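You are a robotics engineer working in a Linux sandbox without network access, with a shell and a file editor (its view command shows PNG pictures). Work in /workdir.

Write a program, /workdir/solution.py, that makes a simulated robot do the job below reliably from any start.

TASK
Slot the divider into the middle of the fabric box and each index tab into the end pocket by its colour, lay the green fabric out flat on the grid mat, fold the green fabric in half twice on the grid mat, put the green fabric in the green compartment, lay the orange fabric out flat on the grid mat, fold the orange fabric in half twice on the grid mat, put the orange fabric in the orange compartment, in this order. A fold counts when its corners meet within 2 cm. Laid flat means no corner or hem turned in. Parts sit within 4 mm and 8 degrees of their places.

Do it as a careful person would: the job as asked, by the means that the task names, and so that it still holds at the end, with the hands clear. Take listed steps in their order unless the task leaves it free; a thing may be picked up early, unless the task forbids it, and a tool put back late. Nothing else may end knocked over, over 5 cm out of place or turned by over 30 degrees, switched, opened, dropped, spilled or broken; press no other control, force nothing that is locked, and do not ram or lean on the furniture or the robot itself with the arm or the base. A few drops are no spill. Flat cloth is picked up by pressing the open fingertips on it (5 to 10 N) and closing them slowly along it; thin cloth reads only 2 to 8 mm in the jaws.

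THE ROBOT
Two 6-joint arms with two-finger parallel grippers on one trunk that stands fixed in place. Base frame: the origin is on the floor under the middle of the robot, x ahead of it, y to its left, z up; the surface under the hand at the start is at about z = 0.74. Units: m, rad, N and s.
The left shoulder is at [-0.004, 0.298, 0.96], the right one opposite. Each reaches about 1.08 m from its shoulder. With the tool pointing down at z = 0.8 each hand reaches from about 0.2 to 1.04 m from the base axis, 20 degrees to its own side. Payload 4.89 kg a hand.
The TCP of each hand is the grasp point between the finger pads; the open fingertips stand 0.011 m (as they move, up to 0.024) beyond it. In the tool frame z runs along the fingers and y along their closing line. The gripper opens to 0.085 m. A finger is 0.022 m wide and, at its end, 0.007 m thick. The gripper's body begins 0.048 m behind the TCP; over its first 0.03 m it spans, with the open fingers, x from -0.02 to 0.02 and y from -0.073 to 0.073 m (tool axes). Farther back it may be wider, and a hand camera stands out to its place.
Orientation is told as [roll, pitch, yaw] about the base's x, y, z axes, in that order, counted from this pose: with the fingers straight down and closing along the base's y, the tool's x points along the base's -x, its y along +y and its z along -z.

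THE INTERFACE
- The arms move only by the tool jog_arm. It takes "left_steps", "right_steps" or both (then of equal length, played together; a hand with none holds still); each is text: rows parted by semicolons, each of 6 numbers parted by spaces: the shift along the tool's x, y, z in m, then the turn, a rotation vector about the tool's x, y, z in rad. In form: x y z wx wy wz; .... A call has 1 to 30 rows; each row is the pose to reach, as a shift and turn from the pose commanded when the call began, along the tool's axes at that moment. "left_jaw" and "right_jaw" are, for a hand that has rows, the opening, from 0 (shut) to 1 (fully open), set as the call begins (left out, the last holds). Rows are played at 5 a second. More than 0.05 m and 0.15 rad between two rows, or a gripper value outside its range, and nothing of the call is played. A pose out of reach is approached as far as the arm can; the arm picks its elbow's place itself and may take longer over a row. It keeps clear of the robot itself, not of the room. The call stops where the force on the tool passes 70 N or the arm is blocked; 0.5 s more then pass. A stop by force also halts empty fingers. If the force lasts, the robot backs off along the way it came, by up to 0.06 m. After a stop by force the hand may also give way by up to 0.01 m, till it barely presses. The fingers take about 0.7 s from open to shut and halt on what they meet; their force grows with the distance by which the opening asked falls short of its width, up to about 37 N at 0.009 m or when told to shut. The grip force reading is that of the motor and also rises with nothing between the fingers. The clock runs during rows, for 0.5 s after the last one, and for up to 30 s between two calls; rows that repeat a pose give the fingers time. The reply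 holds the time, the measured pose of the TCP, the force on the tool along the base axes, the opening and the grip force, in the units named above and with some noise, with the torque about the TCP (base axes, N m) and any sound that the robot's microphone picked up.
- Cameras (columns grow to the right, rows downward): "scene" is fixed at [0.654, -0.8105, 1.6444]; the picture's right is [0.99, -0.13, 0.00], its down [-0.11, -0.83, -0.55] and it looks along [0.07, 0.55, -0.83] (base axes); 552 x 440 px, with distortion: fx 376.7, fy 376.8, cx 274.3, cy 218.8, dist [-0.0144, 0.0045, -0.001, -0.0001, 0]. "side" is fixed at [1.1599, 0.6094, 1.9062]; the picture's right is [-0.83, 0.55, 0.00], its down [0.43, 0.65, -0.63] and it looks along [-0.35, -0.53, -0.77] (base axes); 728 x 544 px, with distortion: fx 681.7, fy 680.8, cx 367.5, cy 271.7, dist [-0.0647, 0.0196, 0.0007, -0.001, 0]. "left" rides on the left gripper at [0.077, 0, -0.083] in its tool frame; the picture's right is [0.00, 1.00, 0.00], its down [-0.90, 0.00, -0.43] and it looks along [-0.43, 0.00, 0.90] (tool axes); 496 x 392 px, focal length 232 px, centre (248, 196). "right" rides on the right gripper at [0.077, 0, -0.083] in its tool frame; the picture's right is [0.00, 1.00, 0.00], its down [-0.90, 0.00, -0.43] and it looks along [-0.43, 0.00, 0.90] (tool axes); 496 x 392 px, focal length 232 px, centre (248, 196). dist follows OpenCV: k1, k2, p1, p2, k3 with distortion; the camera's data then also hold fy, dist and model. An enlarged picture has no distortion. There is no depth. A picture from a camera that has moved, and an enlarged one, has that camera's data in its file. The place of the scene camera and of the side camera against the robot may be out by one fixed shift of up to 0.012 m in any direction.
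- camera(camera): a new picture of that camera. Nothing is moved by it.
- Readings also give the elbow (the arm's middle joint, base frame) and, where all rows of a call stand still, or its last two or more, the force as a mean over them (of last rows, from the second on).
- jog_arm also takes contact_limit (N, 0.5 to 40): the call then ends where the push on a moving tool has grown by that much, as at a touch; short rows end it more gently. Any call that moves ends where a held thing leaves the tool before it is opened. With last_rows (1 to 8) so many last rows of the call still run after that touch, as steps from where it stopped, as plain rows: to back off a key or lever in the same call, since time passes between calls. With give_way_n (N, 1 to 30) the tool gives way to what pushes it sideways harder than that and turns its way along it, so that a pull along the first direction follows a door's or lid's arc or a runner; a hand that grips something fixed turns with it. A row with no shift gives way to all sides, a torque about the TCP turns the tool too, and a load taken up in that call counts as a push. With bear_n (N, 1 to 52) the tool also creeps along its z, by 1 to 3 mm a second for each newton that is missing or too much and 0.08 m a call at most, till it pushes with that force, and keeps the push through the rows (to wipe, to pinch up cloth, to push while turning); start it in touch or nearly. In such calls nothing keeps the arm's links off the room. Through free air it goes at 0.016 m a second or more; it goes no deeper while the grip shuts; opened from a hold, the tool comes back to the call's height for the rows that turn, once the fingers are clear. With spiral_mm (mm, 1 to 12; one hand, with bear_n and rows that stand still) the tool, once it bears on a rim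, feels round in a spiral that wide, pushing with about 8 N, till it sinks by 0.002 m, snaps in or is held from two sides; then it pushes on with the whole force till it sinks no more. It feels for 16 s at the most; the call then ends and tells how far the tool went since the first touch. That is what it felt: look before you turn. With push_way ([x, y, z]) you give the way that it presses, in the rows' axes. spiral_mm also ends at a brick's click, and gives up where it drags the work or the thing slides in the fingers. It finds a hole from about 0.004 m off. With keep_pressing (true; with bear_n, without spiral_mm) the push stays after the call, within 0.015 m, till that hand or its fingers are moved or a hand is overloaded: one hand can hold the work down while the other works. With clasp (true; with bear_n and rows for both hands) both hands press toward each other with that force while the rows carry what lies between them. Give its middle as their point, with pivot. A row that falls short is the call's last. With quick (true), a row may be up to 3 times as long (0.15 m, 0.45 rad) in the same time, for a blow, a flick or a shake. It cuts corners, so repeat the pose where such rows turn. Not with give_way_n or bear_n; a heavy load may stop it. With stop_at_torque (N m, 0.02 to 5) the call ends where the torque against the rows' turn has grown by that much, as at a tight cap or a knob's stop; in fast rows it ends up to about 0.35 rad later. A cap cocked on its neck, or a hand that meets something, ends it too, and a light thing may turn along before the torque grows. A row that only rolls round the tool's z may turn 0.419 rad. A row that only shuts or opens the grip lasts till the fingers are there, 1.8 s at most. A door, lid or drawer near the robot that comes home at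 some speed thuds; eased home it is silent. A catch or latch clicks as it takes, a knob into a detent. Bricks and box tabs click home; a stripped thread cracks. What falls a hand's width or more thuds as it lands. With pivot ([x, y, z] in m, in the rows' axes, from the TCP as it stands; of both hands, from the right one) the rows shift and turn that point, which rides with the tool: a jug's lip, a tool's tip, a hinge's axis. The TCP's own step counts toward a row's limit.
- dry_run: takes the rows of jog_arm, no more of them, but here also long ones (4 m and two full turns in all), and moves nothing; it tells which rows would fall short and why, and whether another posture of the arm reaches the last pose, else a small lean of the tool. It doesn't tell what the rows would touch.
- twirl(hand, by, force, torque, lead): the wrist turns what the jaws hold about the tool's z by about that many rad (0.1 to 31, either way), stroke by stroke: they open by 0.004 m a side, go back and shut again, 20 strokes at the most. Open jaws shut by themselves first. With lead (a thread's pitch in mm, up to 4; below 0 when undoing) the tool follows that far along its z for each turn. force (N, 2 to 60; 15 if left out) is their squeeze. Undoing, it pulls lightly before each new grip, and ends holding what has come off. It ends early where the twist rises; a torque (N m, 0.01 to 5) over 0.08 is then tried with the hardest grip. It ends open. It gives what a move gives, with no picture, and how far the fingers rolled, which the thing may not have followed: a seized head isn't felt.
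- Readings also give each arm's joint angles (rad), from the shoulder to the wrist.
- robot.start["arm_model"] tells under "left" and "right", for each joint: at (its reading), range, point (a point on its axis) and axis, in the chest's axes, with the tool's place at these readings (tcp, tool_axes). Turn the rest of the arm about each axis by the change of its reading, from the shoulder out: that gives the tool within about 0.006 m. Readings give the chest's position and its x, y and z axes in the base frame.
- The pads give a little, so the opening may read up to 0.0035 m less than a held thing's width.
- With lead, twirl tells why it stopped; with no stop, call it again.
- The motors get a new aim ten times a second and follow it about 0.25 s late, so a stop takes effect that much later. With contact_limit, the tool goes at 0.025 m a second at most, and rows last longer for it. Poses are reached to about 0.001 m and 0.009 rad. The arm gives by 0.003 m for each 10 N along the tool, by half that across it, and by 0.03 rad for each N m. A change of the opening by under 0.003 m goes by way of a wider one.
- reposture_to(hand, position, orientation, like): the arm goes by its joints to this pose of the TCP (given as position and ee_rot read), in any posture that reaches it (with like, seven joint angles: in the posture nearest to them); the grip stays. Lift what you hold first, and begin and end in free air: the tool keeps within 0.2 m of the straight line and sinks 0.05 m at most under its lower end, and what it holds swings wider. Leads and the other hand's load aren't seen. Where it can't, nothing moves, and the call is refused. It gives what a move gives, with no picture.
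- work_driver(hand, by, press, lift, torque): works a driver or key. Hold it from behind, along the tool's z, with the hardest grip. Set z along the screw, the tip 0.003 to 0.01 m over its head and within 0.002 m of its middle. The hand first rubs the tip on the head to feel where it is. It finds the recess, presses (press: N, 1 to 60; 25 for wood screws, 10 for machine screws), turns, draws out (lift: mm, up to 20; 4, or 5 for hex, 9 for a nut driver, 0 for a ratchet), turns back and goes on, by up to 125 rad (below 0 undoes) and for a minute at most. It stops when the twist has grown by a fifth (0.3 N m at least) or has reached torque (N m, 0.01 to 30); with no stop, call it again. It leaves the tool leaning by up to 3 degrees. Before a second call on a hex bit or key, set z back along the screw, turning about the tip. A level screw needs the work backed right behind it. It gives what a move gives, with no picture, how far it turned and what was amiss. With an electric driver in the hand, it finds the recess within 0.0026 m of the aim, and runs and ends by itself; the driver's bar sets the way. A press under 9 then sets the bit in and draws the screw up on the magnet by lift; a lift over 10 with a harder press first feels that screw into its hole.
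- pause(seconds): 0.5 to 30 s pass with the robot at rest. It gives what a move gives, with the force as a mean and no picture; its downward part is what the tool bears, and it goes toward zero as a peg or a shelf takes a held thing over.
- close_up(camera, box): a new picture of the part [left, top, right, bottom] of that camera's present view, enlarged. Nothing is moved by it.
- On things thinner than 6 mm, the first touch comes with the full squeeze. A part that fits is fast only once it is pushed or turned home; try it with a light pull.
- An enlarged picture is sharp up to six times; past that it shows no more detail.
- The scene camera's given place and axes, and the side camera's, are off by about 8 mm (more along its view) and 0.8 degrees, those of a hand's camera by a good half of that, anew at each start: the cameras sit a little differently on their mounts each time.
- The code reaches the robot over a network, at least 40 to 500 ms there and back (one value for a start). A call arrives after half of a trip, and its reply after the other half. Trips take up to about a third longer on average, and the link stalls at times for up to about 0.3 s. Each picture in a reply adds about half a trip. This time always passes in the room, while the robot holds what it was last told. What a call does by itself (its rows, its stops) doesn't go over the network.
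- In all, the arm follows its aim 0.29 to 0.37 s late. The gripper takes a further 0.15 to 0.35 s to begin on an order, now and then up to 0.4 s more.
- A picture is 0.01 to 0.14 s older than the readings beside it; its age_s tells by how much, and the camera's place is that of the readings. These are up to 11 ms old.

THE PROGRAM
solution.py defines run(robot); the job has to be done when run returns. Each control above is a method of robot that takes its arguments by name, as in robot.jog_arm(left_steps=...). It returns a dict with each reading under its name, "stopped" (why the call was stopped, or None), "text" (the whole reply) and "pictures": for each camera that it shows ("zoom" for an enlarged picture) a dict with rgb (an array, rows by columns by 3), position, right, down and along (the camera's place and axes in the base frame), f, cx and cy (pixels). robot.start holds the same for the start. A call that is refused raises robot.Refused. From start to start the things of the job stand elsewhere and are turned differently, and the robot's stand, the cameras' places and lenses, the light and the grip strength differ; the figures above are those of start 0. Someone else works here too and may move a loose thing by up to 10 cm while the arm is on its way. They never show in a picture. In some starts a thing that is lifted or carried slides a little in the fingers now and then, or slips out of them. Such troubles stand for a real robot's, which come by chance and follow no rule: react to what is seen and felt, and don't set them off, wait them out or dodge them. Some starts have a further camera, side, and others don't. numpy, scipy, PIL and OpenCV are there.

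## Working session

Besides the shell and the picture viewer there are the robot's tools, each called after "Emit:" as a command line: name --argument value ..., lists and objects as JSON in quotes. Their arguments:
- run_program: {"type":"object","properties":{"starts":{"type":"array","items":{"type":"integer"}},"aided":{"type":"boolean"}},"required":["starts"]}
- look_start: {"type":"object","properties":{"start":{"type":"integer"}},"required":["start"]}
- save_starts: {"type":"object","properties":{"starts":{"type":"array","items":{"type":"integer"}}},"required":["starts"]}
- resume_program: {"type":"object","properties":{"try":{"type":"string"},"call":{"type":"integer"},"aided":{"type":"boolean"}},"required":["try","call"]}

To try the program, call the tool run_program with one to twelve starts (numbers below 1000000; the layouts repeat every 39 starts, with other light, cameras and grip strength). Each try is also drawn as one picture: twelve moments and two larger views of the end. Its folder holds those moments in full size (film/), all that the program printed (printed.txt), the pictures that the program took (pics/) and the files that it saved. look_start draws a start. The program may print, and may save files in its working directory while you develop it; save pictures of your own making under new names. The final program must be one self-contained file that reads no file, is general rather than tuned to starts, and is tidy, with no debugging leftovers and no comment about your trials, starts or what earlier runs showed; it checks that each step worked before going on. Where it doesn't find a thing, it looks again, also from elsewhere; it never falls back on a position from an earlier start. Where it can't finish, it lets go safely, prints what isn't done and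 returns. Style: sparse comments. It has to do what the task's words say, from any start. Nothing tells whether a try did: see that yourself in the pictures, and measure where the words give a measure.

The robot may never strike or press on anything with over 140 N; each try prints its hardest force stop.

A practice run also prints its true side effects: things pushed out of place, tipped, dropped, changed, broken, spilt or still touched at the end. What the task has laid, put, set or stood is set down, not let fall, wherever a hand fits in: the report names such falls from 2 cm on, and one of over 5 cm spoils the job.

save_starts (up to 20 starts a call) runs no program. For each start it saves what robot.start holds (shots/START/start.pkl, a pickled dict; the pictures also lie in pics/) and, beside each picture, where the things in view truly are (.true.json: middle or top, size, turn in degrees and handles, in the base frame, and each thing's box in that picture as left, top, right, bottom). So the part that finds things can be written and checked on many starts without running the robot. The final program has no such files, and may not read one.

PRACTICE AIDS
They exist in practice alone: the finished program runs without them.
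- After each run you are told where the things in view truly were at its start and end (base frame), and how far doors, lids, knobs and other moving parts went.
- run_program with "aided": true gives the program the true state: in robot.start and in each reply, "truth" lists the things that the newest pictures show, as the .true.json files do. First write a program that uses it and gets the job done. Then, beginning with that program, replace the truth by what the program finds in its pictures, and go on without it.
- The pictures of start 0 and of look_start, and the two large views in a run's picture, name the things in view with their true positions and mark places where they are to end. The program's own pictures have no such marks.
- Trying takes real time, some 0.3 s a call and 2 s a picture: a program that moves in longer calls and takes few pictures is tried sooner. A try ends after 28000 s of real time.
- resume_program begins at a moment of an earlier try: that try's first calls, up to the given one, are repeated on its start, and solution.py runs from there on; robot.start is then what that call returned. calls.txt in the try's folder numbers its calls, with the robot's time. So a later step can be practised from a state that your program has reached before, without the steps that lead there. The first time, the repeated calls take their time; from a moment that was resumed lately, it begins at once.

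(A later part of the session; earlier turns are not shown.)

```bash
cd /workdir; ls src; wc -l src/*.py; for s in 213 220; do echo == $s; grep -v '^survey' runs/034_start$s/notes.txt | cut -c1-220 | tail -60; done
```

```text
00_core.py
10_vision.py
20_solids.py
22_loose.py
30_cloth.py
35_cell.py
38_fitter.py
40_fabric.py
50_job.py
dev.py
dev2.py
   299 src/00_core.py
   306 src/10_vision.py
   191 src/20_solids.py
   136 src/22_loose.py
   300 src/30_cloth.py
   133 src/35_cell.py
   543 src/38_fitter.py
   631 src/40_fabric.py
    27 src/50_job.py
    70 src/dev.py
    59 src/dev2.py
  2695 total
== 213
[5 9 #0] table 0.7395
[14 23 #5] mat [ 0.724  -0.225   0.7395] -9.2769098701451 [-0.0027 -0.0038  0.001  -0.0106 -0.0006  0.0078] 0.18940097590730715 {'right': array([1.166 , 1.06  , 0.9862]), 'left': array([0.9515, 0.92  , 0.8936])}
[18 31 #7] box [0.8051 0.0561 0.74  ] -9.1 0.85
[22 38 #9] inspect brown [0.97 0.36 0.17 0.09] (array([ 0.982 , -0.2095,  0.7767]), 72, array([0., 0., 1.]))
[22 38 #9] inspect green [0.98 0.34 0.23 0.26] (array([ 0.9242, -0.2435,  0.7714]), 71, array([-0.,  0.,  1.]))
[22 38 #9] inspect orange [0.97 0.37 0.3  0.19] (array([ 0.9557, -0.1483,  0.7719]), 71, array([-0.,  0.,  1.]))
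[32 52 #14] cloth 0.0179
[32 52 #14] hang
[36 65 #14] closed 1.8
[54 98 #17] cloth 0.0312
[54 98 #17] pair 1.97/1.97 n1 hem -1.0 t0.0 [-0.11  0.04]C0.85 [-0.01 -0.12]C0.59
[58 112 #17] closed 6.6 4.4
[61 120 #17] taut 0.196 0.018 1.2
[77 145 #20] cloth 0.0325
[77 145 #20] pair 2.61/2.61 n1 hem -1.0 t0.0 [-0.07  0.1 ]C0.86 [-0.1  -0.08]C0.91
[81 155 #20] closed 9.0 8.9
[84 161 #20] taut 0.187 0.009 1.5
[100 186 #23] cloth 0.0333
[100 186 #23] pair 2.17/2.17 n1 hem -1.0 t0.0 [-0.08  0.09]C0.81 [-0.13 -0.08]C0.86
[104 196 #23] closed 2.1 2.0
[107 203 #23] taut 0.166 0.001 2.9
[123 227 #26] cloth 0.0351
[123 227 #26] hang
[127 242 #26] closed 7.0
[145 278 #29] cloth 0.0224
[145 278 #29] pair 1.35/1.43 n6  -1.0 t0.4 [-0.04  0.11]C0.54 [-0.15  0.11]C0.59
[149 293 #29] closed 2.6 2.7
[152 306 #29] taut 0.188 0.098 1.3
[168 332 #32] cloth 0.0484 [39.  3. 37. 21. 10. 20.] 
[168 332 #32] scrape [ 0.1 -0.1] 40 21 -2.29 0.130
[181 363 #35] cloth 0.0542 [21. -0. 15.  8. 12. 17.] 
[181 363 #35] scrape [-0.02  0.11] 22 16 1.44 0.141
[194 392 #38] cloth 0.0581 [10. -0.  8.  5.  9.  8.] FLAT
[205 407 #41] FOLD0 orange [  7.  -3.   8.  21. 242.   7.] True
[209 419 #41] clamped True None 0.0/1.20 1.6/0.96
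[211 424 #41] TROUBLE the fingers missed the edge of the orange fabric
[217 431 #44] FOLD0 orange [  8.   1.  18.  43. 244.   6.] True
[221 443 #44] clamped True None 0.0/0.90 1.7/0.90
[223 448 #44] TROUBLE the fingers missed the edge of the orange fabric
[229 455 #47] FOLD0 orange [  9.  -1.  15.  48. 243.   6.] True
[229 455 #47] shift [-0.087  0.039] 0.01
[242 472 #51] FOLD0 orange [  7.   0.  16.  54. 246.   7.] True
[253 489 #54] FOLD0 orange [  7.  -2.  19.   6. 244.   7.] True
[257 501 #54] clamped True None 0.0/1.20 1.6/0.99
[259 505 #54] TROUBLE the fingers missed the edge of the orange fabric
[265 513 #57] FOLD0 orange [ 27.  -2.  15.  36. 236.  10.] True
[276 527 #60] FOLD0 orange [ 11.  -1.  16.  18. 242.   7.] True
[280 540 #60] clamped True None 0.0/1.20 1.7/0.96
[282 545 #60] TROUBLE the fingers missed the edge of the orange fabric
[288 552 #63] FOLD0 orange [ 14.  -1.  15.  24. 244.   7.] True
[292 564 #63] clamped True None 0.8/0.90 1.4/0.90
[295 568 #65] OFF left 0.1124 0.188 stopped in row 16 (left hand): the held thing left the tool; the commanded pose is now the measured one
[295 568 #65] OFF right 0.1191 0.342 stopped in row 16 (left hand): the held thing left the tool; the commanded pose is now the measured one
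[307 580 #72] FOLD1 orange [ 10.  47.  13.  21. 158.  13.] False
[307 580 #72] pair 2.57/2.57 n1 hem 1.0 t0.0 [-0.01  0.14]C0.95 [-0.   -0.05]C0.97
[311 593 #72] closed 1.9 2.1
[314 600 #72] taut 0.199 0.022 0.7
[333 642 #76] cloth 0.0592 [ 5.  1. 13.  7.  8.  5.] 
[333 642 #76] TIME UP
== 220
[5 8 #0] table 0.7396
[14 24 #5] mat [ 0.7238 -0.2272  0.7396] -8.696418611419535 [ 0.0057 -0.0007  0.01    0.0052  0.0013  0.0001] 0.1905020673958451 {'right': array([1.0984, 1.0467, 1.0081]), 'left': array([1.0612, 1.02  , 0.9883])}
[18 32 #7] box [0.8019 0.0552 0.7382] -8.7 0.71
[22 41 #9] inspect brown [0.92 0.16 0.14 0.32] (array([ 0.9998, -0.2308,  0.7761]), 109, array([-0.,  0.,  1.]))
[22 41 #9] inspect green [0.97 0.32 0.31 0.6 ] (array([ 0.9737, -0.2931,  0.7711]), 110, array([0., 0., 1.]))
[22 41 #9] inspect orange [0.85 0.42 0.1  0.18] (array([ 0.9418, -0.1974,  0.7706]), 109, array([0., 0., 1.]))
[32 56 #14] cloth 0.0178
[32 56 #14] hang
[36 66 #14] closed 1.8
[54 102 #17] cloth 0.0250
[54 102 #17] pair 1.79/1.82 n2  -1.0 t0.4 [-0.05  0.06]C0.99 [ 0.03 -0.06]e0.55
[58 115 #17] closed 1.4 1.0
[61 125 #17] taut 0.199 0.077 1.3
[77 156 #20] cloth 0.0414
[77 156 #20] pair 2.68/2.68 n1 hem 1.0 t0.0 [0.08 0.03]C1.01 [ 0.02 -0.15]C0.97
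[81 170 #20] closed 5.7 1.7
[84 178 #20] taut 0.190 0.008 2.2
[100 209 #23] cloth 0.0533 [36. -2. 19. 14. 10.  9.] 
[100 209 #23] scrape [-0.03 -0.14] 31 14 -1.44 0.127
[113 239 #26] cloth 0.0558 [19. -3. 22. 20.  8.  9.] 
[113 239 #26] scrape [-0.13 -0.11] 40 20 -0.73 0.101
[125 265 #29] cloth 0.0558 [18. -3. 21. 16.  7.  8.] 
[125 265 #29] flaw [-0.08 -0.08] 33 0
[135 286 #29] flaw [0.08 0.08] 10 0
[151 313 #32] cloth 0.0572 [18. -1.  6.  6. 10.  8.] FLAT
[162 331 #35] FOLD0 orange [ 17.   0.   6.   7. 242.   7.] True
[166 345 #35] clamped True None 1.5/1.20 0.2/0.96
[168 350 #35] TROUBLE the fingers missed the edge of the orange fabric
[174 359 #38] FOLD0 orange [ 33.  -3.  12.  55. 237.   6.] True
[185 375 #41] FOLD0 orange [ 31.  -0.  13.  30. 240.   7.] True
[189 389 #41] clamped True None 1.5/1.20 0.0/0.99
[191 394 #41] TROUBLE the fingers missed the edge of the orange fabric
[197 403 #44] FOLD0 orange [ 34.   4.  12.  65. 244.   8.] True
[201 416 #44] clamped True None 1.7/0.90 0.0/0.90
[203 421 #44] TROUBLE the fingers missed the edge of the orange fabric
[209 429 #47] FOLD0 orange [ 33.   3.  12.  66. 242.   7.] True
[209 429 #47] shift [-0.093  0.04 ] -0.11
[222 452 #51] FOLD0 orange [ 15.  -3.  19.  58. 241.   9.] True
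[233 470 #54] FOLD0 orange [ 19.   2.  20.  60. 243.   6.] True
[237 484 #54] clamped True None 1.2/1.20 0.0/0.96
[239 489 #54] TROUBLE the fingers missed the edge of the orange fabric
[245 498 #57] FOLD0 orange [ 21.   2.  16.  58. 244.   6.] True
[249 511 #57] clamped True None 1.6/0.90 0.0/0.90
[251 517 #57] TROUBLE the fingers missed the edge of the orange fabric
[257 525 #60] FOLD0 orange [ 23.   2.  15.  61. 244.   6.] True
[257 525 #60] shift [-0.091  0.038] -0.07
[270 547 #64] FOLD0 orange [ 15.  -3.  16.  53. 241.   8.] True
[281 566 #67] FOLD0 orange [ 18.   0.  18.  56. 243.   8.] True
[285 581 #67] clamped True None 1.7/1.20 0.1/0.96
[287 586 #67] TROUBLE the fingers missed the edge of the orange fabric
[293 595 #70] FOLD0 orange [ 71.  -0.  18.  43. 230.  30.] False
[293 595 #70] shift [-0.1   0.03] -0.20
[304 613 #73] cloth 0.0567 [13. -1. 10.  6.  8.  7.] FLAT
[304 613 #73] TIME UP
```

```bash
cd /workdir; cat src/40_fabric.py; cat tools/lib.py
```

```text
# ---------------------------------------------------------------- handling the fabrics

PLEAT = 0.034
HOLDING = 0.00055
DRAW = 0.045
BACK = 0.012
OPENINGS = (0.036, 0.05, 0.059, 0.066, 0.072, 0.077)
ROCK = 0.03
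PRESS = 7
COMPARTMENTS = {'green': (-0.086, 0.0, 0.006), 'orange': (0.086, 0.0, 0.006)}
JUT = 0.021
GAPE = 0.055
FOLDED = [Rectangle(SIDE, SIDE, 0.04, 0.018, 0.022, 0.08, 0.28),
          Rectangle(SIDE, 0.118, 0.024, 0.01, 0.016, 0.02, 0.128),
          Rectangle(0.122, 0.122, 0.018, 0.012, 0.015, 0.021, 0.133)]
Hold = collections.namedtuple('Hold', 'hand side lane slack height yaw')
HOLDS = [[Hold('left', 1, 0.104, 0.003, 0.009, 0.0), Hold('right', -1, -0.104, 0.004, 0.01, 0.0)],
         [Hold('right', -1, 0.0, 0.008, 0.012, -0.03)]]


class Grip:
    """One hand's pinch: the fingers close along 'inward', which points to the bulk of the cloth."""

    def __init__(self, arm, point, inward, side, tilt=0.0):
        self.arm, self.point, self.inward, self.side, self.tilt = arm, point, inward, side, tilt
        self.table, self.roll = point[2], 0.0

    def start(self):
        self.roll = 0.0
        return self.pose(self.point, self.inward)

    def pose(self, point, inward, draw=0.0, spare=1.0):
        """The fingertips at a point, leant out no more than the reach asks; None if that does not help."""
        out, down = self.arm.outward(point), point[2] < self.table + 0.04
        axis = inward * np.sign(np.cross(out, inward)[2]) if down else np.cross(UP, out)
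        for lean in (0.0, 0.08, 0.16, 0.25, 0.35) + (() if down else (0.5, 0.65, 0.8)):
            R = turn(-axis * lean) @ upright(self.side * inward) @ turn([0.0, self.tilt, 0.0])
            p = point - R @ [-0.009 * np.clip(R[2, 0] / 0.2, -1, 1), 0, FINGERTIP]
            beyond = (0.06 * UP + 0.012 * out if down else 0.025 * out) - draw * inward * (inward @ out < 0)
            q = self.arm.solve(p + spare * beyond, R, any_roll=True)
            if q is not None:
                self.roll += wrap(q[5] - self.roll)
                return p, turn(self.arm.forward(q)[3][5] * (np.clip(self.roll, -2.85, 2.85) - self.roll)) @ R
        return None


class Clamp:
    """One hand's way under an edge that juts out over the table's lip, and on with it."""

    def __init__(self, arm, side, lip, lean):
        self.arm, self.side, self.lip = arm, side, lip
        tips = lip.place([[-0.032, 0, 0.035], [-0.03, 0, -0.028], [-0.006, 0, -0.028], [0.002, 0, -0.028], [0.002, 0, -0.012], [0, 0, 0.002]])
        self.approach, self.lean = self.pitched(tips, lip.R[:, 0], lean, GAPE)

    def arc(self, goal, height):
        """The poses in which the edge is turned over, to end at a height over a goal."""
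        lip, angles = self.lip, np.radians([28, 48, 70, 90, 115, 140, 158, 180])
        shares, heights = (1 - np.cos(angles)) / 2, np.maximum(0.4 * norm(goal.p - lip.p) * np.sin(angles), height)
        return [self.pitched([lip.p + s * (goal.p - lip.p) + z * UP], unit((1 - s) * lip.R[:, 0] + s * goal.R[:, 0]), pitch)[0][0]
                for s, z, pitch in zip(shares, heights, np.interp(angles, [0.2, 2.4], [self.lean, -0.35]))]

    def hoist(self):
        """The poses in which the edge is raised till a packet hangs from it."""
        return [self.pitched([self.lip.place([s, 0, z])], self.lip.R[:, 0], share * self.lean)[0][0]
                for s, z, share in ((0.006, 0.035, 0.8), (0.02, 0.07, 0.55), (0.045, 0.1, 0.3), (0.075, 0.125, 0.0))]

    def pitched(self, tips, way, wanted, opening=0.0):
        """The poses with the lower fingertip at these points and the fingers leant along the way, and the lean that the reach allows."""
        for lean in wanted + np.sign(0.5 - wanted) * np.arange(0.0, 0.5, 0.03):
            R = tool_frame(way * np.sin(lean) - UP * np.cos(lean), self.side * (way * np.cos(lean) + UP * np.sin(lean)))
            poses = [(tip + self.side * R[:, 1] * opening / 2 - finger_reach(opening) * R[:, 2], R) for tip in tips]
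            joints = [self.arm.solve(p + 0.008 * self.arm.outward(p), R) for p, _ in poses]
            if all(q is not None and q[3] < self.arm.limits[3, 1] - 0.28 for q in joints):
                return poses, lean
        raise Trouble('the fold is out of reach')


class Course:
    """The way on which two hands lift a sheet and lay it down, so that it trails behind them; 'end' is their last place."""

    def __init__(self, grips, end, lead, hang, square, brink=None):
        left, right = (grips[hand].point for hand in HANDS)
        self.span, self.end, self.lead, self.hang, self.brink = norm(left - right), end, lead, hang, brink
        self.start = Frame.flat((left + right) / 2, bearing(left - right) - np.pi / 2)
        self.inwards = {hand: grips[hand].inward @ self.start.R for hand in HANDS}
        if square:
            self.inwards = {hand: unit(np.round(way * 0.6) + 0.1 * way) for hand, way in self.inwards.items()}

    def station(self, frame):
        left = min(self.span / 2, SIDE / 2 - MARGIN)
        return {hand: (frame.place([0, v, 0]), frame.R @ self.inwards[hand]) for hand, v in zip(HANDS, (left, left - self.span))}

    def before_end(self, *steps):
        return [self.station(self.end.nudged([-self.lead * s, 0, z, 0, 0, 0])) for s, z in steps]

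    def rising(self, height):
        shift, swing = self.end.place([-self.lead * 0.6 * self.hang, 0, 0]) - self.start.p, rotvec(self.start.R.T @ self.end.R)
        return [self.station(Frame(self.start.p + s * shift + z * height * UP, self.start.R @ turn(s * swing)))
                for s, z in ((0.1, 0.45), (0.4, 0.8), (0.7, 0.95), (1.0, 1.0))]

    def sinking(self):
        hang = self.hang
        if self.brink:
            return self.before_end((self.brink + 0.04, hang + 0.03), (self.brink + 0.04, 0.08), (self.brink - 0.06, 0.055), (0.03, 0.042))
        return self.before_end((1.15 * hang + 0.035, hang + 0.03), (1.15 * hang + 0.01, hang - 0.01), (0.5 * hang, 0.55 * hang), (0.03, 0.042))

    def landing(self, draw):
        return [{hand: place + (draw,) for hand, place in self.before_end((-BACK, 0.026))[0].items()}]

    def checkpoints(self, draw=0.0):
        return self.rising(self.hang + 0.06)[:2] + self.sinking()[::3] + self.landing(draw)


class Fabric:
    """Spreads one fabric on the mat, folds it and puts it away."""

    def __init__(self, cell, colour):
        self.cell, self.body, self.eyes, self.mat, self.colour = cell, cell.body, cell.eyes, cell.mat, colour
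        self.held, self.left_at = {}, [self.mat.p]
        self.areas, self.remedies = [], []
        self.folds, self.extent, self.failures, self.refolds = None, None, 0, 0

    def on_mat(self, u, v, angle=0.0):
        return self.mat.nudged([u, v, 0, 0, 0, angle])

    def tip(self, hand):
        p, R = self.body.pose(hand)
        return p + FINGERTIP * R[:, 2]

    def look_down(self, near, points, slant=0.0):
        pose = self.eyes.aimed('right', near, 0.1 * self.body.arms['right'].outward(near) + slant - UP, 0.42, self.mat.R[:, 1])
        self.body.travel({'right': pose, 'left': self.cell.park('left')}, {hand: FULL_OPEN for hand in HANDS})
        return self.eyes.look('right', points, 0.03)

    def survey(self, near):
        """The fabric from above, with its relief; looks again, and elsewhere, till all of it is in the picture."""
        for attempt in range(4):
            near = at_height(near, self.mat.p[2])
            view = self.look_down(near, near + rectangle(0.15, 0.17, 0.05)[0] @ self.mat.R.T)
            try:
                cloth = Cloth(view, self.colour, near + 0.002 * UP, free=self.cell.free)
            except Trouble:
                near = self.cell.find_heap(self.colour)
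                continue
            if cloth.seen.all() or attempt >= 2:
                cloth.add_relief([view] + [self.look_down(near, cloth.edge, 0.28 * way) for way in self.mat.R.T[1::-1]], self.mat)
                return cloth
            near = cloth.middle
        raise Trouble('the %s fabric is not in view' % self.colour)

    def rate(self, grips, stations):
        """How well these grips can be taken and carried through the stations; None if they cannot."""
        score, trial = 0.0, {hand: copy.copy(grip) for hand, grip in grips.items()}
        for station in [None] + stations:
            poses = {hand: grip.pose(*station[hand]) if station else grip.start() for hand, grip in trial.items()}
            if None in poses.values() or not all(self.cell.clear(*pose) for pose in poses.values()):
                return None
            room = self.body.room(poses) if len(poses) == 2 else 1.0
            if room < 0.012:
                return None
            score += min(room, 0.06) - 0.3 * sum(1 + R[2, 2] for _, R in poses.values())
            score -= sum(0.003 * abs(grip.roll) + 0.2 * max(abs(grip.roll) - 2.7, 0) for grip in trial.values())
        return score

    def choose(self, wanted, plan, tilts=(0.0,), floor=0.0):
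        """The best grips for a dict of hand: (point, inward), judged there and at the stations that plan(grips) gives."""
        middle = np.mean([point for point, _ in wanted.values()], axis=0)
        for tilt in tilts:
            options = []
            for sides in itertools.product((1, -1), repeat=len(wanted)):
                grips = {}
                for side, (hand, (point, inward)) in zip(sides, wanted.items()):
                    away = -np.sign((point - middle) @ upright(side * inward)[:, 0])
                    grips[hand] = Grip(self.body.arms[hand], at_height(point, self.mat.p[2] + floor), inward, side, tilt * away)
                score = self.rate(grips, plan(grips))
                if score is not None:
                    options.append((score, grips))
            if options:
                return max(options, key=lambda option: option[0])[1]
        return None

    def reachable(self, grips):
        if grips is None:
            raise Trouble('the %s fabric is out of reach' % self.colour)
        return grips

    def press(self, grips, opening):
        """Presses the open fingertips on the cloth."""
        poses = {hand: grip.start() for hand, grip in self.reachable(grips).items()}
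        self.body.travel({**{hand: self.cell.park(hand) for hand in HANDS}, **{hand: raised(pose, 0.06) for hand, pose in poses.items()}},
                         dict.fromkeys(grips, opening))
        self.held = dict(grips)
        self.body.sweep({hand: [raised(pose, 0.004)] for hand, pose in poses.items()}, 0.12)
        self.body.stay(grips, 4, bear_n=PRESS)

    def pinch(self, grips):
        """Closes the pressed fingers along the cloth and lifts a little; puts it back if a hand is empty."""
        body = self.body
        self.press(grips, PLEAT)
        body.stay(grips, 5, 0.0, bear_n=PRESS)
        note('closed', *['%.1f' % (1000 * body.width(h)) for h in grips])
        poses = {hand: body.pose(hand) for hand in grips}
        if self.holds():
            body.sweep({hand: [raised(pose, 0.025)] for hand, pose in poses.items()}, 0.1)
        if not self.holds():
            body.sweep({hand: [raised(pose, 0.003)] for hand, pose in poses.items()}, 0.1)
            self.part(0.05)
            raise Trouble('the pinch missed the %s fabric' % self.colour)

    def holds(self):
        return all(self.body.width(hand) > HOLDING for hand in self.held)

    def check_hold(self):
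        if not self.holds():
            raise Trouble('the %s fabric is not in the fingers' % self.colour)

    def carry(self, stations, speed=0.2, **options):
        """Takes the held points through stations, each a dict of hand: (point, inward)."""
        routes = {hand: [grip.pose(*s[hand]) or grip.pose(*s[hand], spare=0.0) for s in stations] for hand, grip in self.held.items()}
        if any(pose is None for route in routes.values() for pose in route):
            raise Trouble('the way with the %s fabric is out of reach' % self.colour)
        stopped = self.body.sweep(routes, speed, **options)
        for hand, grip in self.held.items():
            grip.point, grip.inward = stations[-1][hand][:2]
        self.check_hold()
        if stopped:
            raise Trouble(stopped)

    def part(self, widest, draw=0.6, spread=0.0):
        """Opens the pressed fingers step by step while the hands draw outward, so that the inner fingers push nothing back."""
        body = self.body
        body.stay(self.held, 3, bear_n=10)
        middle = np.mean([self.tip(hand) for hand in self.held], axis=0)
        for opening in OPENINGS:
            step = opening - max(body.jaws[hand] for hand in self.held)
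            if step < 0.004 or opening > widest:
                continue
            paths, jaws = {}, {}
            for hand, grip in self.held.items():
                p, R = body.pose(hand)
                shift = -draw * step * grip.side * level(R[:, 1]) + spread * level(self.tip(hand) - middle)
                clear = self.cell.clear(p + shift, R, opening)
                shift *= clear and body.arms[hand].solve(p + shift, R, 0.05) is not None
                paths[hand] = [(p + s * shift, R) for s in (0.1, 0.45, 0.8, 1.0)]
                jaws[hand] = opening if clear else max(body.jaws[hand], 0.02)
            body.play(paths, jaws, bear_n=10)
        self.withdraw()

    def land(self, way):
        """Sets the held edge down so that it points ahead, and stretches the pleats out."""
        body = self.body
        body.sweep({hand: [(body.pose(hand)[0] - way * BACK - 0.023 * UP, body.pose(hand)[1])] for hand in self.held}, 0.1)
        self.part(0.073, 0.75, 0.0015)

    def smooth(self, flaw):
        """Pins the cloth inside a flaw with one finger and sweeps the flaw out with the other."""
        body, opening = self.body, flaw.astride
        point = flaw.foot + flaw.outward * (opening / 2 if opening else -0.007)
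        for hand in ('right', 'left'):
            grips = self.choose({hand: (point, -flaw.outward)}, lambda _: [{hand: (at_height(point, self.mat.p[2]) + 0.04 * flaw.outward, -flaw.outward)}])
            if grips:
                p, R = grips[hand].start()
                tip, rock = p + FINGERTIP * R[:, 2], turn(np.cross(flaw.outward, UP) * (0.0 if opening else ROCK))
                pose = tip + rock @ (p - tip), rock @ R
                body.travel({**{h: self.cell.park(h) for h in HANDS}, hand: raised(pose, 0.05)}, {hand: opening})
                self.held = grips
                body.sweep({hand: [raised(pose, 0.004)]}, 0.12)
                self.part(opening + 0.04 if opening else FULL_OPEN)
                return [(point, point + flaw.outward * opening / 2, point + 0.077 * flaw.outward, bool(opening))]
        return []

    def slide(self, point, stops, closing=None):
        """Slides the fabric under the pressed fingertips; each stop is a place for the point, and a turn."""
        swings = [0.0] + [swing for _, swing in stops]
        if closing is None:
            closing = turn(-(min(swings) + max(swings)) / 2 * UP) @ self.mat.R[:, 1]
< truncated lines 279-412 >
...     course = lambda grips: Course(grips, end, lead, SIDE - (DEPTH + PLEAT / 2 if shared else DEPTH), shared, brink)
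            wanted = {hand: (spot.point, spot.closing * np.sign(spot.closing @ (spot.bulk - 0.3 * sign * line)))
                      for hand, spot, sign in zip(HANDS, (left, right), (1, -1))}
            grips = self.choose(wanted, lambda grips: course(grips).checkpoints(0.6 * DRAW), (0.0, 0.2, 0.38))
            if grips:
                note('pair', '%.2f/%.2f n%d' % (score, max(p[0] for p in pairs), len(tried)), 'hem' * bool(shared), lead, 't%.1f' % abs(grips['left'].tilt),
                     *['%s%s%.2f' % (self.mat.local(s.point)[:2].round(2), 'C' if s.corner else 'd' if s.closing is s.bulk else 'e', s.merit) for s in (left, right)])
                mark([(s.point, s.closing) for s in (left, right)])
                return grips, course(grips)
        return None

    def is_flat(self, cloth):
        """Mere waves are let pass once some smoothing has been tried."""
        return cloth.is_flat(SMOOTH if len(self.remedies) < 2 else FLAT)

    def remedy(self, cloth):
        """What to try next on a fabric that is nearly flat; None once neither scraping nor ironing helps."""
        roughness = cloth.roughness()
        options = [self.iron, self.scrape][::-1 if cloth.flaws()[0].gap > SMOOTH.ear else 1]
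        spent = [step for step, before in self.remedies if roughness > 0.8 * before]
        options = [step for step in options if step not in spent and len(self.remedies) < 7]
        self.remedies += [(step, roughness) for step in options[:1]]
        return options[0] if options else None

    def spread(self, cloth):
        """One step toward a fabric that lies flat on the mat."""
        if self.is_flat(cloth):
            return self.centre(cloth)
        remedy = cloth.is_square() and cloth.flaws() and self.remedy(cloth)
        if remedy:
            return remedy(cloth)
        used = lambda spot: any(norm(spot.point - point) < 0.05 for point in self.left_at)
        spots = [spot._replace(merit=spot.merit - 0.1 * used(spot) + self.cell.chance.uniform(0, 0.05)) for spot in cloth.spots()]
        self.areas, self.remedies = self.areas + [cloth.area] if cloth.area < 0.047 else [], []
        plan = self.plan_lay(cloth, spots) if (np.diff(self.areas) < 0.003).sum() < 3 else None
        if plan:
            return self.lay_out(*plan)
        self.areas = []
        return self.hang_out(spots)

    def ends(self, cloth):
        """The frames at the middles of the near and the far edge; a single layer may droop, so its near edge goes by the far one."""
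        corners = sorted(cloth.quad()[0], key=lambda p: p @ self.mat.R[:, 0])
        edges = [sorted(pair, key=lambda p: p @ self.mat.R[:, 1]) for pair in (corners[:2], corners[2:])]
        near, far = (Frame.flat(at_height((a + b) / 2, self.mat.p[2]), bearing(b - a) - np.pi / 2) for a, b in edges)
        return far.holding(self.extent) if self.folds == 0 else near, far

    def beyond(self, points):
        """How far points are past the table's edge."""
        return -self.cell.brink - self.mat.local(points)[..., 0]

    def lies_crosswise(self, cloth):
        near, far = self.ends(cloth)
        return self.folds == 1 and norm(far.p - near.p) < 0.2

    def juts(self, cloth):
        """Whether the near end is just far enough over the table's edge where the fingers are to take it."""
        lane = 0.015 if self.folds else 0.07
        lips = self.ends(cloth)[0].place([[0, lane, 0], [0, -lane, 0]])
        return not self.lies_crosswise(cloth) and np.abs(self.beyond(lips) - JUT).max() < 0.007

    def present(self, cloth):
        """Slides the fabric till an end juts out; a strip is swung round by its crease, so that the layers stay together."""
        (near, far), (ahead, aside, _) = self.ends(cloth), self.mat.R.T
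        goal = self.on_mat(-self.cell.brink - JUT, np.clip(self.mat.local(self.cell.box.p)[1] - BOX.high[1] - 0.155, -0.02, 0.04))
        if not self.lies_crosswise(cloth):
            middle = (near.p + far.p) / 2
            return self.slide(middle, [(goal.place(near.local(middle)), wrap(bearing(ahead) - bearing(near.R[:, 0])))])
        corners = cloth.quad()[0]
        across, along = sorted(((corners[k + 1] - corners[k] + corners[k - 2] - corners[k - 1]) / 2 for k in (0, 1)), key=norm)
        along *= np.sign(along @ (ahead - aside))
        end, spot = Frame.flat(corners.mean(0) - along / 2, bearing(along)), np.array([norm(along) / 2 - 0.03, 0.016 - norm(across) / 2, 0])
        swing = 1.025 * wrap(bearing(ahead) - bearing(along))
        stops = [(end.place(spot) - 0.04 * aside, 0.15 * swing), (goal.place(spot) - 0.001 * ahead, swing)]
        return self.slide(end.place(spot), stops, end.R[:, 0])

    def reach_under(self, hand, side, edge):
        """A hand's clamp at a place of the jutting edge; after a failure it takes less and comes in steeper."""
        retry = self.failures % 3
        lip = edge.nudged([self.beyond(edge.p) - 0.006 - 0.002 * retry, 0, 0, 0, 0, 0])
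        return Clamp(self.body.arms[hand], side, lip, 0.9 if retry else 1.2)

    def clamp(self, clamps):
        """Brings a finger of each hand up under the jutting edge and shuts them; backs out if a hand is empty."""
        body = self.body
        stage = lambda *steps: {hand: [clamp.approach[i] for i in steps] for hand, clamp in clamps.items()}
        body.travel({hand: clamps[hand].approach[0] if hand in clamps else self.cell.park(hand) for hand in HANDS}, dict.fromkeys(clamps, GAPE))
        body.sweep(stage(1, 2), 0.08)
        under = all(body.is_at(hand, *clamp.approach[2]) for hand, clamp in clamps.items())
        if under and not body.sweep(stage(3, 4, 5), 0.025, contact_limit=5):
            body.stay(clamps, 5, 0.0)
        note('clamped', under, body.now['stopped'], *['%.1f/%.2f' % (1000 * body.width(hand), clamps[hand].lean) for hand in clamps])
        if not all(HOLDING < body.width(hand) < 0.012 for hand in clamps):
            body.stay(clamps, 4, GAPE)
            body.sweep(stage(2, 1, 0) if under else stage(0), 0.08)
            raise Trouble('the fingers missed the edge of the %s fabric' % self.colour)
        self.held = clamps

    def fold(self, cloth):
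        """Takes the jutting end, a sheet's by both corners, and turns it over onto the far end."""
        (near, far), clamps, arcs = self.ends(cloth), {}, {}
        for hand, side, lane, slack, height, yaw in HOLDS[self.folds]:
            clamps[hand] = self.reach_under(hand, side, near.nudged([0, lane, 0, 0, 0, 0]))
            arcs[hand] = clamps[hand].arc(far.nudged([-near.local(clamps[hand].lip.p)[0] - slack, lane, 0, 0, 0, yaw]), height)
        if not all(self.cell.clear(*pose) for arc in arcs.values() for pose in arc[2:]):
            raise Trouble('something is in the way of the fold')
        self.clamp(clamps)
        self.body.sweep(arcs, 0.07)
        self.let_go(0.044)
        self.folds += 1

    def floor(self):
        """The floor of the fabric's compartment, with its second axis pointing away from the mat."""
        box = self.cell.box
        away = -box.R[:, 1] * np.sign(box.local(self.mat.p)[1])
        return Frame.flat(box.place(COMPARTMENTS[self.colour]), bearing(away) - np.pi / 2)

    def stow(self, packet):
        """Hangs the packet from its last fold and draws it over the wall onto the floor of its compartment."""
        self.cell.find_box([self.eyes.look('right')])
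        floor, clamp = self.floor(), self.reach_under('left', -1, self.ends(packet)[0])
        stations = [{'left': (floor.place([0, s, z]) - 0.003 * clamp.arm.outward(floor.p), -floor.R[:, 1])}
                    for s, z in ((-0.14, 0.12), (-0.11, 0.12), (-0.055, 0.1), (-0.02, 0.05), (0.0, 0.022), (0.015, 0.013), (0.04, 0.01))]
        self.clamp({'left': clamp})
        self.body.sweep({'left': clamp.hoist()}, 0.08)
        self.held = {'left': Grip(clamp.arm, clamp.lip.p, clamp.lip.R[:, 0], clamp.side)}
        self.check_hold()
        self.carry(stations[:1], ease=True)
        self.carry(stations[1:3], 0.08)
        self.carry(stations[3:], 0.025, contact_limit=12)
        self.let_go(0.026)

    def look_in(self):
        """What lies in the compartment; if that is not a neat packet, the box is looked for anew."""
        for attempt in range(2):
            if attempt:
                self.cell.find_box()
            floor = self.floor()
            contents = Contents(self.cell.view_of(floor.p, 0.0, 0.12, 0.36, size=0.14), self.colour, floor)
            if contents.is_neat():
                break
        return contents

    def fetch_back(self, near):
        """Lifts the fabric out of its compartment, near a point, and trails it across the mat."""
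        floor, station = self.floor(), lambda u, v, z: {'left': (self.mat.place([u, v, z]), -self.mat.R[:, 1])}
        point = floor.place(np.clip(floor.local(near) + np.r_[self.cell.chance.uniform(-0.015, 0.015, 2), 0], -0.04, 0.04))
        self.pinch(self.choose({'left': (point, -floor.R[:, 1])}, lambda _: [station(-0.04, 0.08, 0.0)], floor=0.006))
        self.carry([{'left': (point + 0.25 * UP, -floor.R[:, 1])}, station(-0.04, -0.06, 0.26)], ease=True)
        self.carry([station(-0.04, -0.06, 0.16), station(-0.04, 0.04, 0.05), station(-0.04, 0.08, 0.012)], 0.15)
        self.let_go()

    def tried(self, step, *arguments):
        """Whether a step went through; if not, the fabric is set down."""
        try:
            step(*arguments)
            self.failures = 0
        except Trouble as trouble:
            note('TROUBLE', trouble)
            print('Setback: %s.' % trouble)
            self.failures += 1
            self.set_down()
        return not self.failures

    def is_stowed(self):
        """Whether the packet lies neatly in its compartment; an untidy one is fetched back."""
        for attempt in range(6):
            contents = self.look_in()
            report(self, contents, 3)
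            if contents.middle is None or contents.is_neat() and not attempt:
                return contents.is_neat()
            print('Setback: the %s fabric lies untidily in its compartment.' % self.colour)
            self.folds = None
            if self.tried(self.fetch_back, contents.middle):
                return False
        raise Trouble('the %s fabric cannot be taken out of its compartment' % self.colour)

    def advance(self, cloth):
        """Takes the step that the fabric's looks call for; tells whether it is then put away."""
        spoilt = self.folds is not None and not cloth.fits(FOLDED[self.folds], 0.001 * min(self.refolds, 2))
        if spoilt:
            print('Setback: the %s fabric is out of shape.' % self.colour)
            self.folds, self.refolds = None, self.refolds + 1
        if self.folds is None and self.is_flat(cloth) and self.overhang(cloth) < 0.004:
            print('The %s fabric lies flat on the mat.' % self.colour)
            near, far = self.ends(cloth)
            self.folds, self.extent = 0, far.relative(near)
        if self.failures % 3 == 2 or spoilt and self.overhang(cloth) > 0.02:
            self.tried(self.centre, cloth)
        elif self.folds is None:
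            self.tried(self.spread, cloth)
        elif not self.juts(cloth):
            self.tried(self.present, cloth)
        elif self.folds < 2:
            self.tried(self.fold, cloth)
        else:
            self.tried(self.stow, cloth)
            return self.is_stowed()
        return False

    def put_away(self):
        """Spreads, folds and stows the fabric, with a look at it before each step."""
        near, lost = None, 0
        for _ in range(80):
            try:
                cloth = self.survey(self.cell.find_heap(self.colour) if near is None else near)
                report(self, cloth, self.folds)
                if self.advance(cloth):
                    return
                near = self.mat.place([-0.015, 0.0, 0.0] if self.folds is None else [-0.07, 0.04, 0.0])
                if self.mat.local(self.left_at[0])[1] < -0.2:
                    near = cloth.middle
            except (Trouble, ValueError, IndexError) as trouble:
                note('LOST', traceback.format_exc())
                print('Setback: %s.' % trouble)
                near, lost = None, lost + 1
                self.set_down()
                if lost > 3:
                    raise
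        raise Trouble('the %s fabric does not come to lie as it should' % self.colour)
import glob,sys,pickle,os
sys.path.insert(0,'/workdir/tools')
from logmont import mont
for f in sorted(glob.glob('/workdir/src/[0-9]*.py')): exec(compile(open(f).read(),f,'exec'))
np.set_printoptions(precision=4,suppress=True,linewidth=200)
def start(s): return pickle.load(open(f'/workdir/shots/{s}/start.pkl','rb'))
def log(r): return pickle.load(open(glob.glob(f'/workdir/runs/{r}')[0]+'/log.pkl','rb'))
def thing(tr,name):
    for t in tr or []:
        if t["name"]==name: return t
def asview(e):
    v=View.__new__(View); v.__dict__.update(e['view']); v.known={}
    if v.rgb.ndim<3: v.rgb=cv2.imdecode(v.rgb,1)
    if 'tool' in e['view']: v.tool=Frame(*e['view']['tool'])
    return v
def draw_mask(v,m,c=(255,255,0)):
    im=v.rgb.copy() if isinstance(v,View) else v
    cv2.drawContours(im,cv2.findContours(m.astype(np.uint8),cv2.RETR_LIST,cv2.CHAIN_APPROX_NONE)[0],-1,c,1); return im
MATF=Frame.flat([.725,-.226,.742],np.radians(-9))
def draw_cloth(v,c,crop=True):
    px=v.project(c.chart.points).astype(np.float32); im=cv2.remap(v.rgb,px,None,cv2.INTER_LINEAR)
    for p,h in zip(c.chart.cell(c.edge),c.hem): cv2.circle(im,tuple(int(round(x)) for x in p),0,(255,255,0) if h else (255,0,255),-1)
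    for k in c.corners:
        a,b=(tuple(int(x) for x in c.chart.cell(q)) for q in (k.tip,k.tip+0.03*k.inward)); cv2.line(im,a,b,(255,0,0),2)
    for h in c.hems():
        idx=(h.corner.index+h.sense*np.arange(15,int(h.length*1000),6))%len(c.edge)
        for i in idx:
            p,a,n=c.spot(i); cv2.circle(im,tuple(int(x) for x in c.chart.cell(p+n*(0.008 if h.sense>0 else 0.012))),1,(0,255,255) if h.end else (255,255,255),-1)
        a,b=(tuple(int(x) for x in c.chart.cell(q)) for q in (h.corner.tip,h.corner.tip+0.02*h.corner.side(h.sense))); cv2.line(im,a,b,(0,0,255) if h.sense>0 else (0,0,0),2)
    im=im[::-1].copy()
    for k in c.corners:
        x,y=c.chart.cell(k.tip+0.04*k.inward); cv2.putText(im,'%.2f/%d'%(k.merit,k.missing*1000),(int(x)-30,im.shape[0]-int(y)),0,0.45,(255,255,255),2); cv2.putText(im,'%.2f/%d'%(k.merit,k.missing*1000),(int(x)-30,im.shape[0]-int(y)),0,0.45,(0,0,0),1)
    if crop:
        x,y=c.chart.cell(c.middle); y=im.shape[0]-y; r=190
        im=cv2.getRectSubPix(im,(2*r,2*r),(float(x),float(y)))
    return im
def colour_of(v):
    ch=Chart(MATF.p,(.13,.13),.003); return max(('green','orange'),key=lambda c:ch.draw(v,dyed(v,c)).sum())
note=mark=report=truly=lambda *a,**k:None
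```

```bash
cd /workdir; for s in 203 204 206 207 209 210 214 216 219 222; do echo == $s; grep -E 'FOLD|clamped|TROUBLE|STOW|OFF|TIME' runs/034_start$s/notes.txt | cut -c1-200; done
```

```text
== 203
[135 268 #26] TROUBLE the pinch missed the orange fabric
[150 300 #29] TROUBLE the pinch missed the orange fabric
[172 339 #35] OFF left 0.0122 0.004 stopped in row 2 (right hand): the held thing left the tool; the commanded pose is now the measured one
[172 339 #35] OFF right 0.0108 0.003 stopped in row 2 (right hand): the held thing left the tool; the commanded pose is now the measured one
[178 353 #35] TROUBLE the pinch missed the orange fabric
[208 420 #41] TIME UP
== 204
[101 193 #26] FOLD0 orange [ 11.   1.  10.   9. 241.  12.] True
[105 205 #26] clamped True None 1.6/1.20 1.6/0.99
[120 224 #35] FOLD1 orange [  2.   3.   8.  16. 121.  18.] True
[131 245 #38] FOLD1 orange [  3.   6.   7.  21. 121.  17.] False
[135 257 #38] clamped True None 1.8/1.20
[147 274 #44] FOLD2 orange [  1.   4.   4.  14. 126.  30.] True
[160 297 #48] FOLD2 orange [  4.   1.   4.   4. 124.  30.] True
[165 309 #49] clamped True None 3.0/1.20
[173 334 #50] STOWED orange None None [115. 127.] 0.91 True
== 206
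[204 431 #38] TIME UP
== 207
[37 64 #14] OFF right 0.0123 0.007 stopped in row 2 (right hand): the held thing left the tool; the commanded pose is now the measured one
[42 77 #14] TROUBLE the pinch missed the orange fabric
[194 367 #38] FOLD0 orange [  9.  -5.   8.  11. 241.   7.] True
[198 379 #38] clamped True None 1.7/1.20 1.6/0.99
[213 397 #47] FOLD1 orange [  5.   5.   3.   7. 124.  15.] True
[224 418 #50] FOLD1 orange [  5.   5.   4.   6. 125.  14.] True
[228 430 #50] clamped True None 1.5/1.20
[240 448 #56] FOLD2 orange [  1.   8.   3.   5. 126.  17.] True
[254 474 #60] FOLD2 orange [  1.   5.   8.   8. 125.  14.] True
[259 487 #61] clamped True None 3.0/1.20
[267 511 #62] STOWED orange None None [113. 124.] 0.94 True
== 209
[41 69 #14] TROUBLE the pinch missed the orange fabric
[56 94 #17] TROUBLE the pinch missed the orange fabric
[122 235 #32] FOLD0 orange [ 15.   5.  12.  11. 241.  12.] True
[126 247 #32] clamped True None 1.6/1.20 1.7/0.99
[141 266 #41] FOLD1 orange [  7.   3.   5.  11. 122.  12.] True
[152 286 #44] FOLD1 orange [  0.   2.   6.  10. 122.  13.] True
[156 299 #44] clamped True None 1.6/1.20
[168 316 #50] FOLD2 orange [  4.   4.   3.   5. 126.  30.] True
[181 341 #54] FOLD2 orange [  2.   3.   3.   5. 124.  30.] True
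[186 354 #55] clamped True None 6.9/1.20
[194 377 #56] STOWED orange None None [128. 145.] 0.82 True
== 210
[235 441 #44] FOLD0 orange [ 19.  -6.   5.   4. 240.   6.] True
[239 452 #44] clamped True None 1.1/1.20 1.4/0.99
[254 468 #53] FOLD1 orange [  5.   4.   7.   4. 123.  14.] True
[265 486 #56] FOLD1 orange [  4.   2.   5.   4. 123.  13.] True
[269 498 #56] clamped True None 2.1/1.20
[281 512 #62] FOLD2 orange [  0.   3.   8.  18. 126.  16.] True
[294 537 #66] FOLD2 orange [  3.   6.   9.  16. 126.  12.] True
[299 549 #67] clamped True None 2.9/1.20
[307 572 #68] STOWED orange None None [115. 125.] 0.94 True
== 214
[162 316 #35] FOLD0 orange [ 13.   2.   9.   6. 241.   5.] True
[166 328 #35] clamped True None 1.7/1.20 1.6/0.96
[181 346 #44] FOLD1 orange [  7.   6.   4.   6. 126.  11.] True
[192 366 #47] FOLD1 orange [  3.   3.   6.   6. 125.  11.] True
[196 378 #47] clamped True None 2.1/1.20
[208 395 #53] FOLD2 orange [  1.   4.   3.   8. 124.  13.] True
[222 419 #57] FOLD2 orange [  4.   2.   3.   6. 121.  12.] True
[227 432 #58] clamped True None 3.3/1.20
[235 457 #59] STOWED orange None None [118. 128.] 0.96 True
== 216
[111 244 #26] FOLD0 orange [ 17.  -2.  11.  30. 235.   9.] True
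[115 256 #26] clamped True None 1.5/1.20 1.7/0.96
[130 276 #35] FOLD1 orange [  1.   4.   6.  12. 123.  12.] True
[141 297 #38] FOLD1 orange [  2.   3.   6.  13. 122.  12.] True
[145 309 #38] clamped True None 2.1/1.20
[157 327 #44] FOLD2 orange [  1.   7.   6.  20. 128.  21.] True
[170 354 #48] FOLD2 orange [  4.   9.   7.  22. 126.  18.] False
[175 367 #49] clamped True None 2.7/1.20
[183 391 #50] STOWED orange None None [113. 127.] 0.92 True
== 219
[101 191 #26] FOLD0 orange [ 10.   1.  10.  39. 239.  10.] True
[105 203 #26] clamped True None 1.4/1.20 1.7/0.96
[120 221 #35] FOLD1 orange [  1.   6.   5.   4. 121.  17.] True
[131 242 #38] FOLD1 orange [  7.   3.   5.   6. 123.  19.] True
[135 254 #38] clamped True None 2.0/1.20
[147 269 #44] FOLD2 orange [  2.   4.   5.  11. 125.  28.] True
[160 294 #48] FOLD2 orange [  2.   1.   2.   2. 124.  22.] True
[165 306 #49] clamped True None 3.0/1.20
[173 330 #50] STOWED orange None None [ 97. 123.] 0.97 True
== 222
[97 209 #20] OFF left 0.0080 0.019 None
[194 408 #35] TIME UP
```

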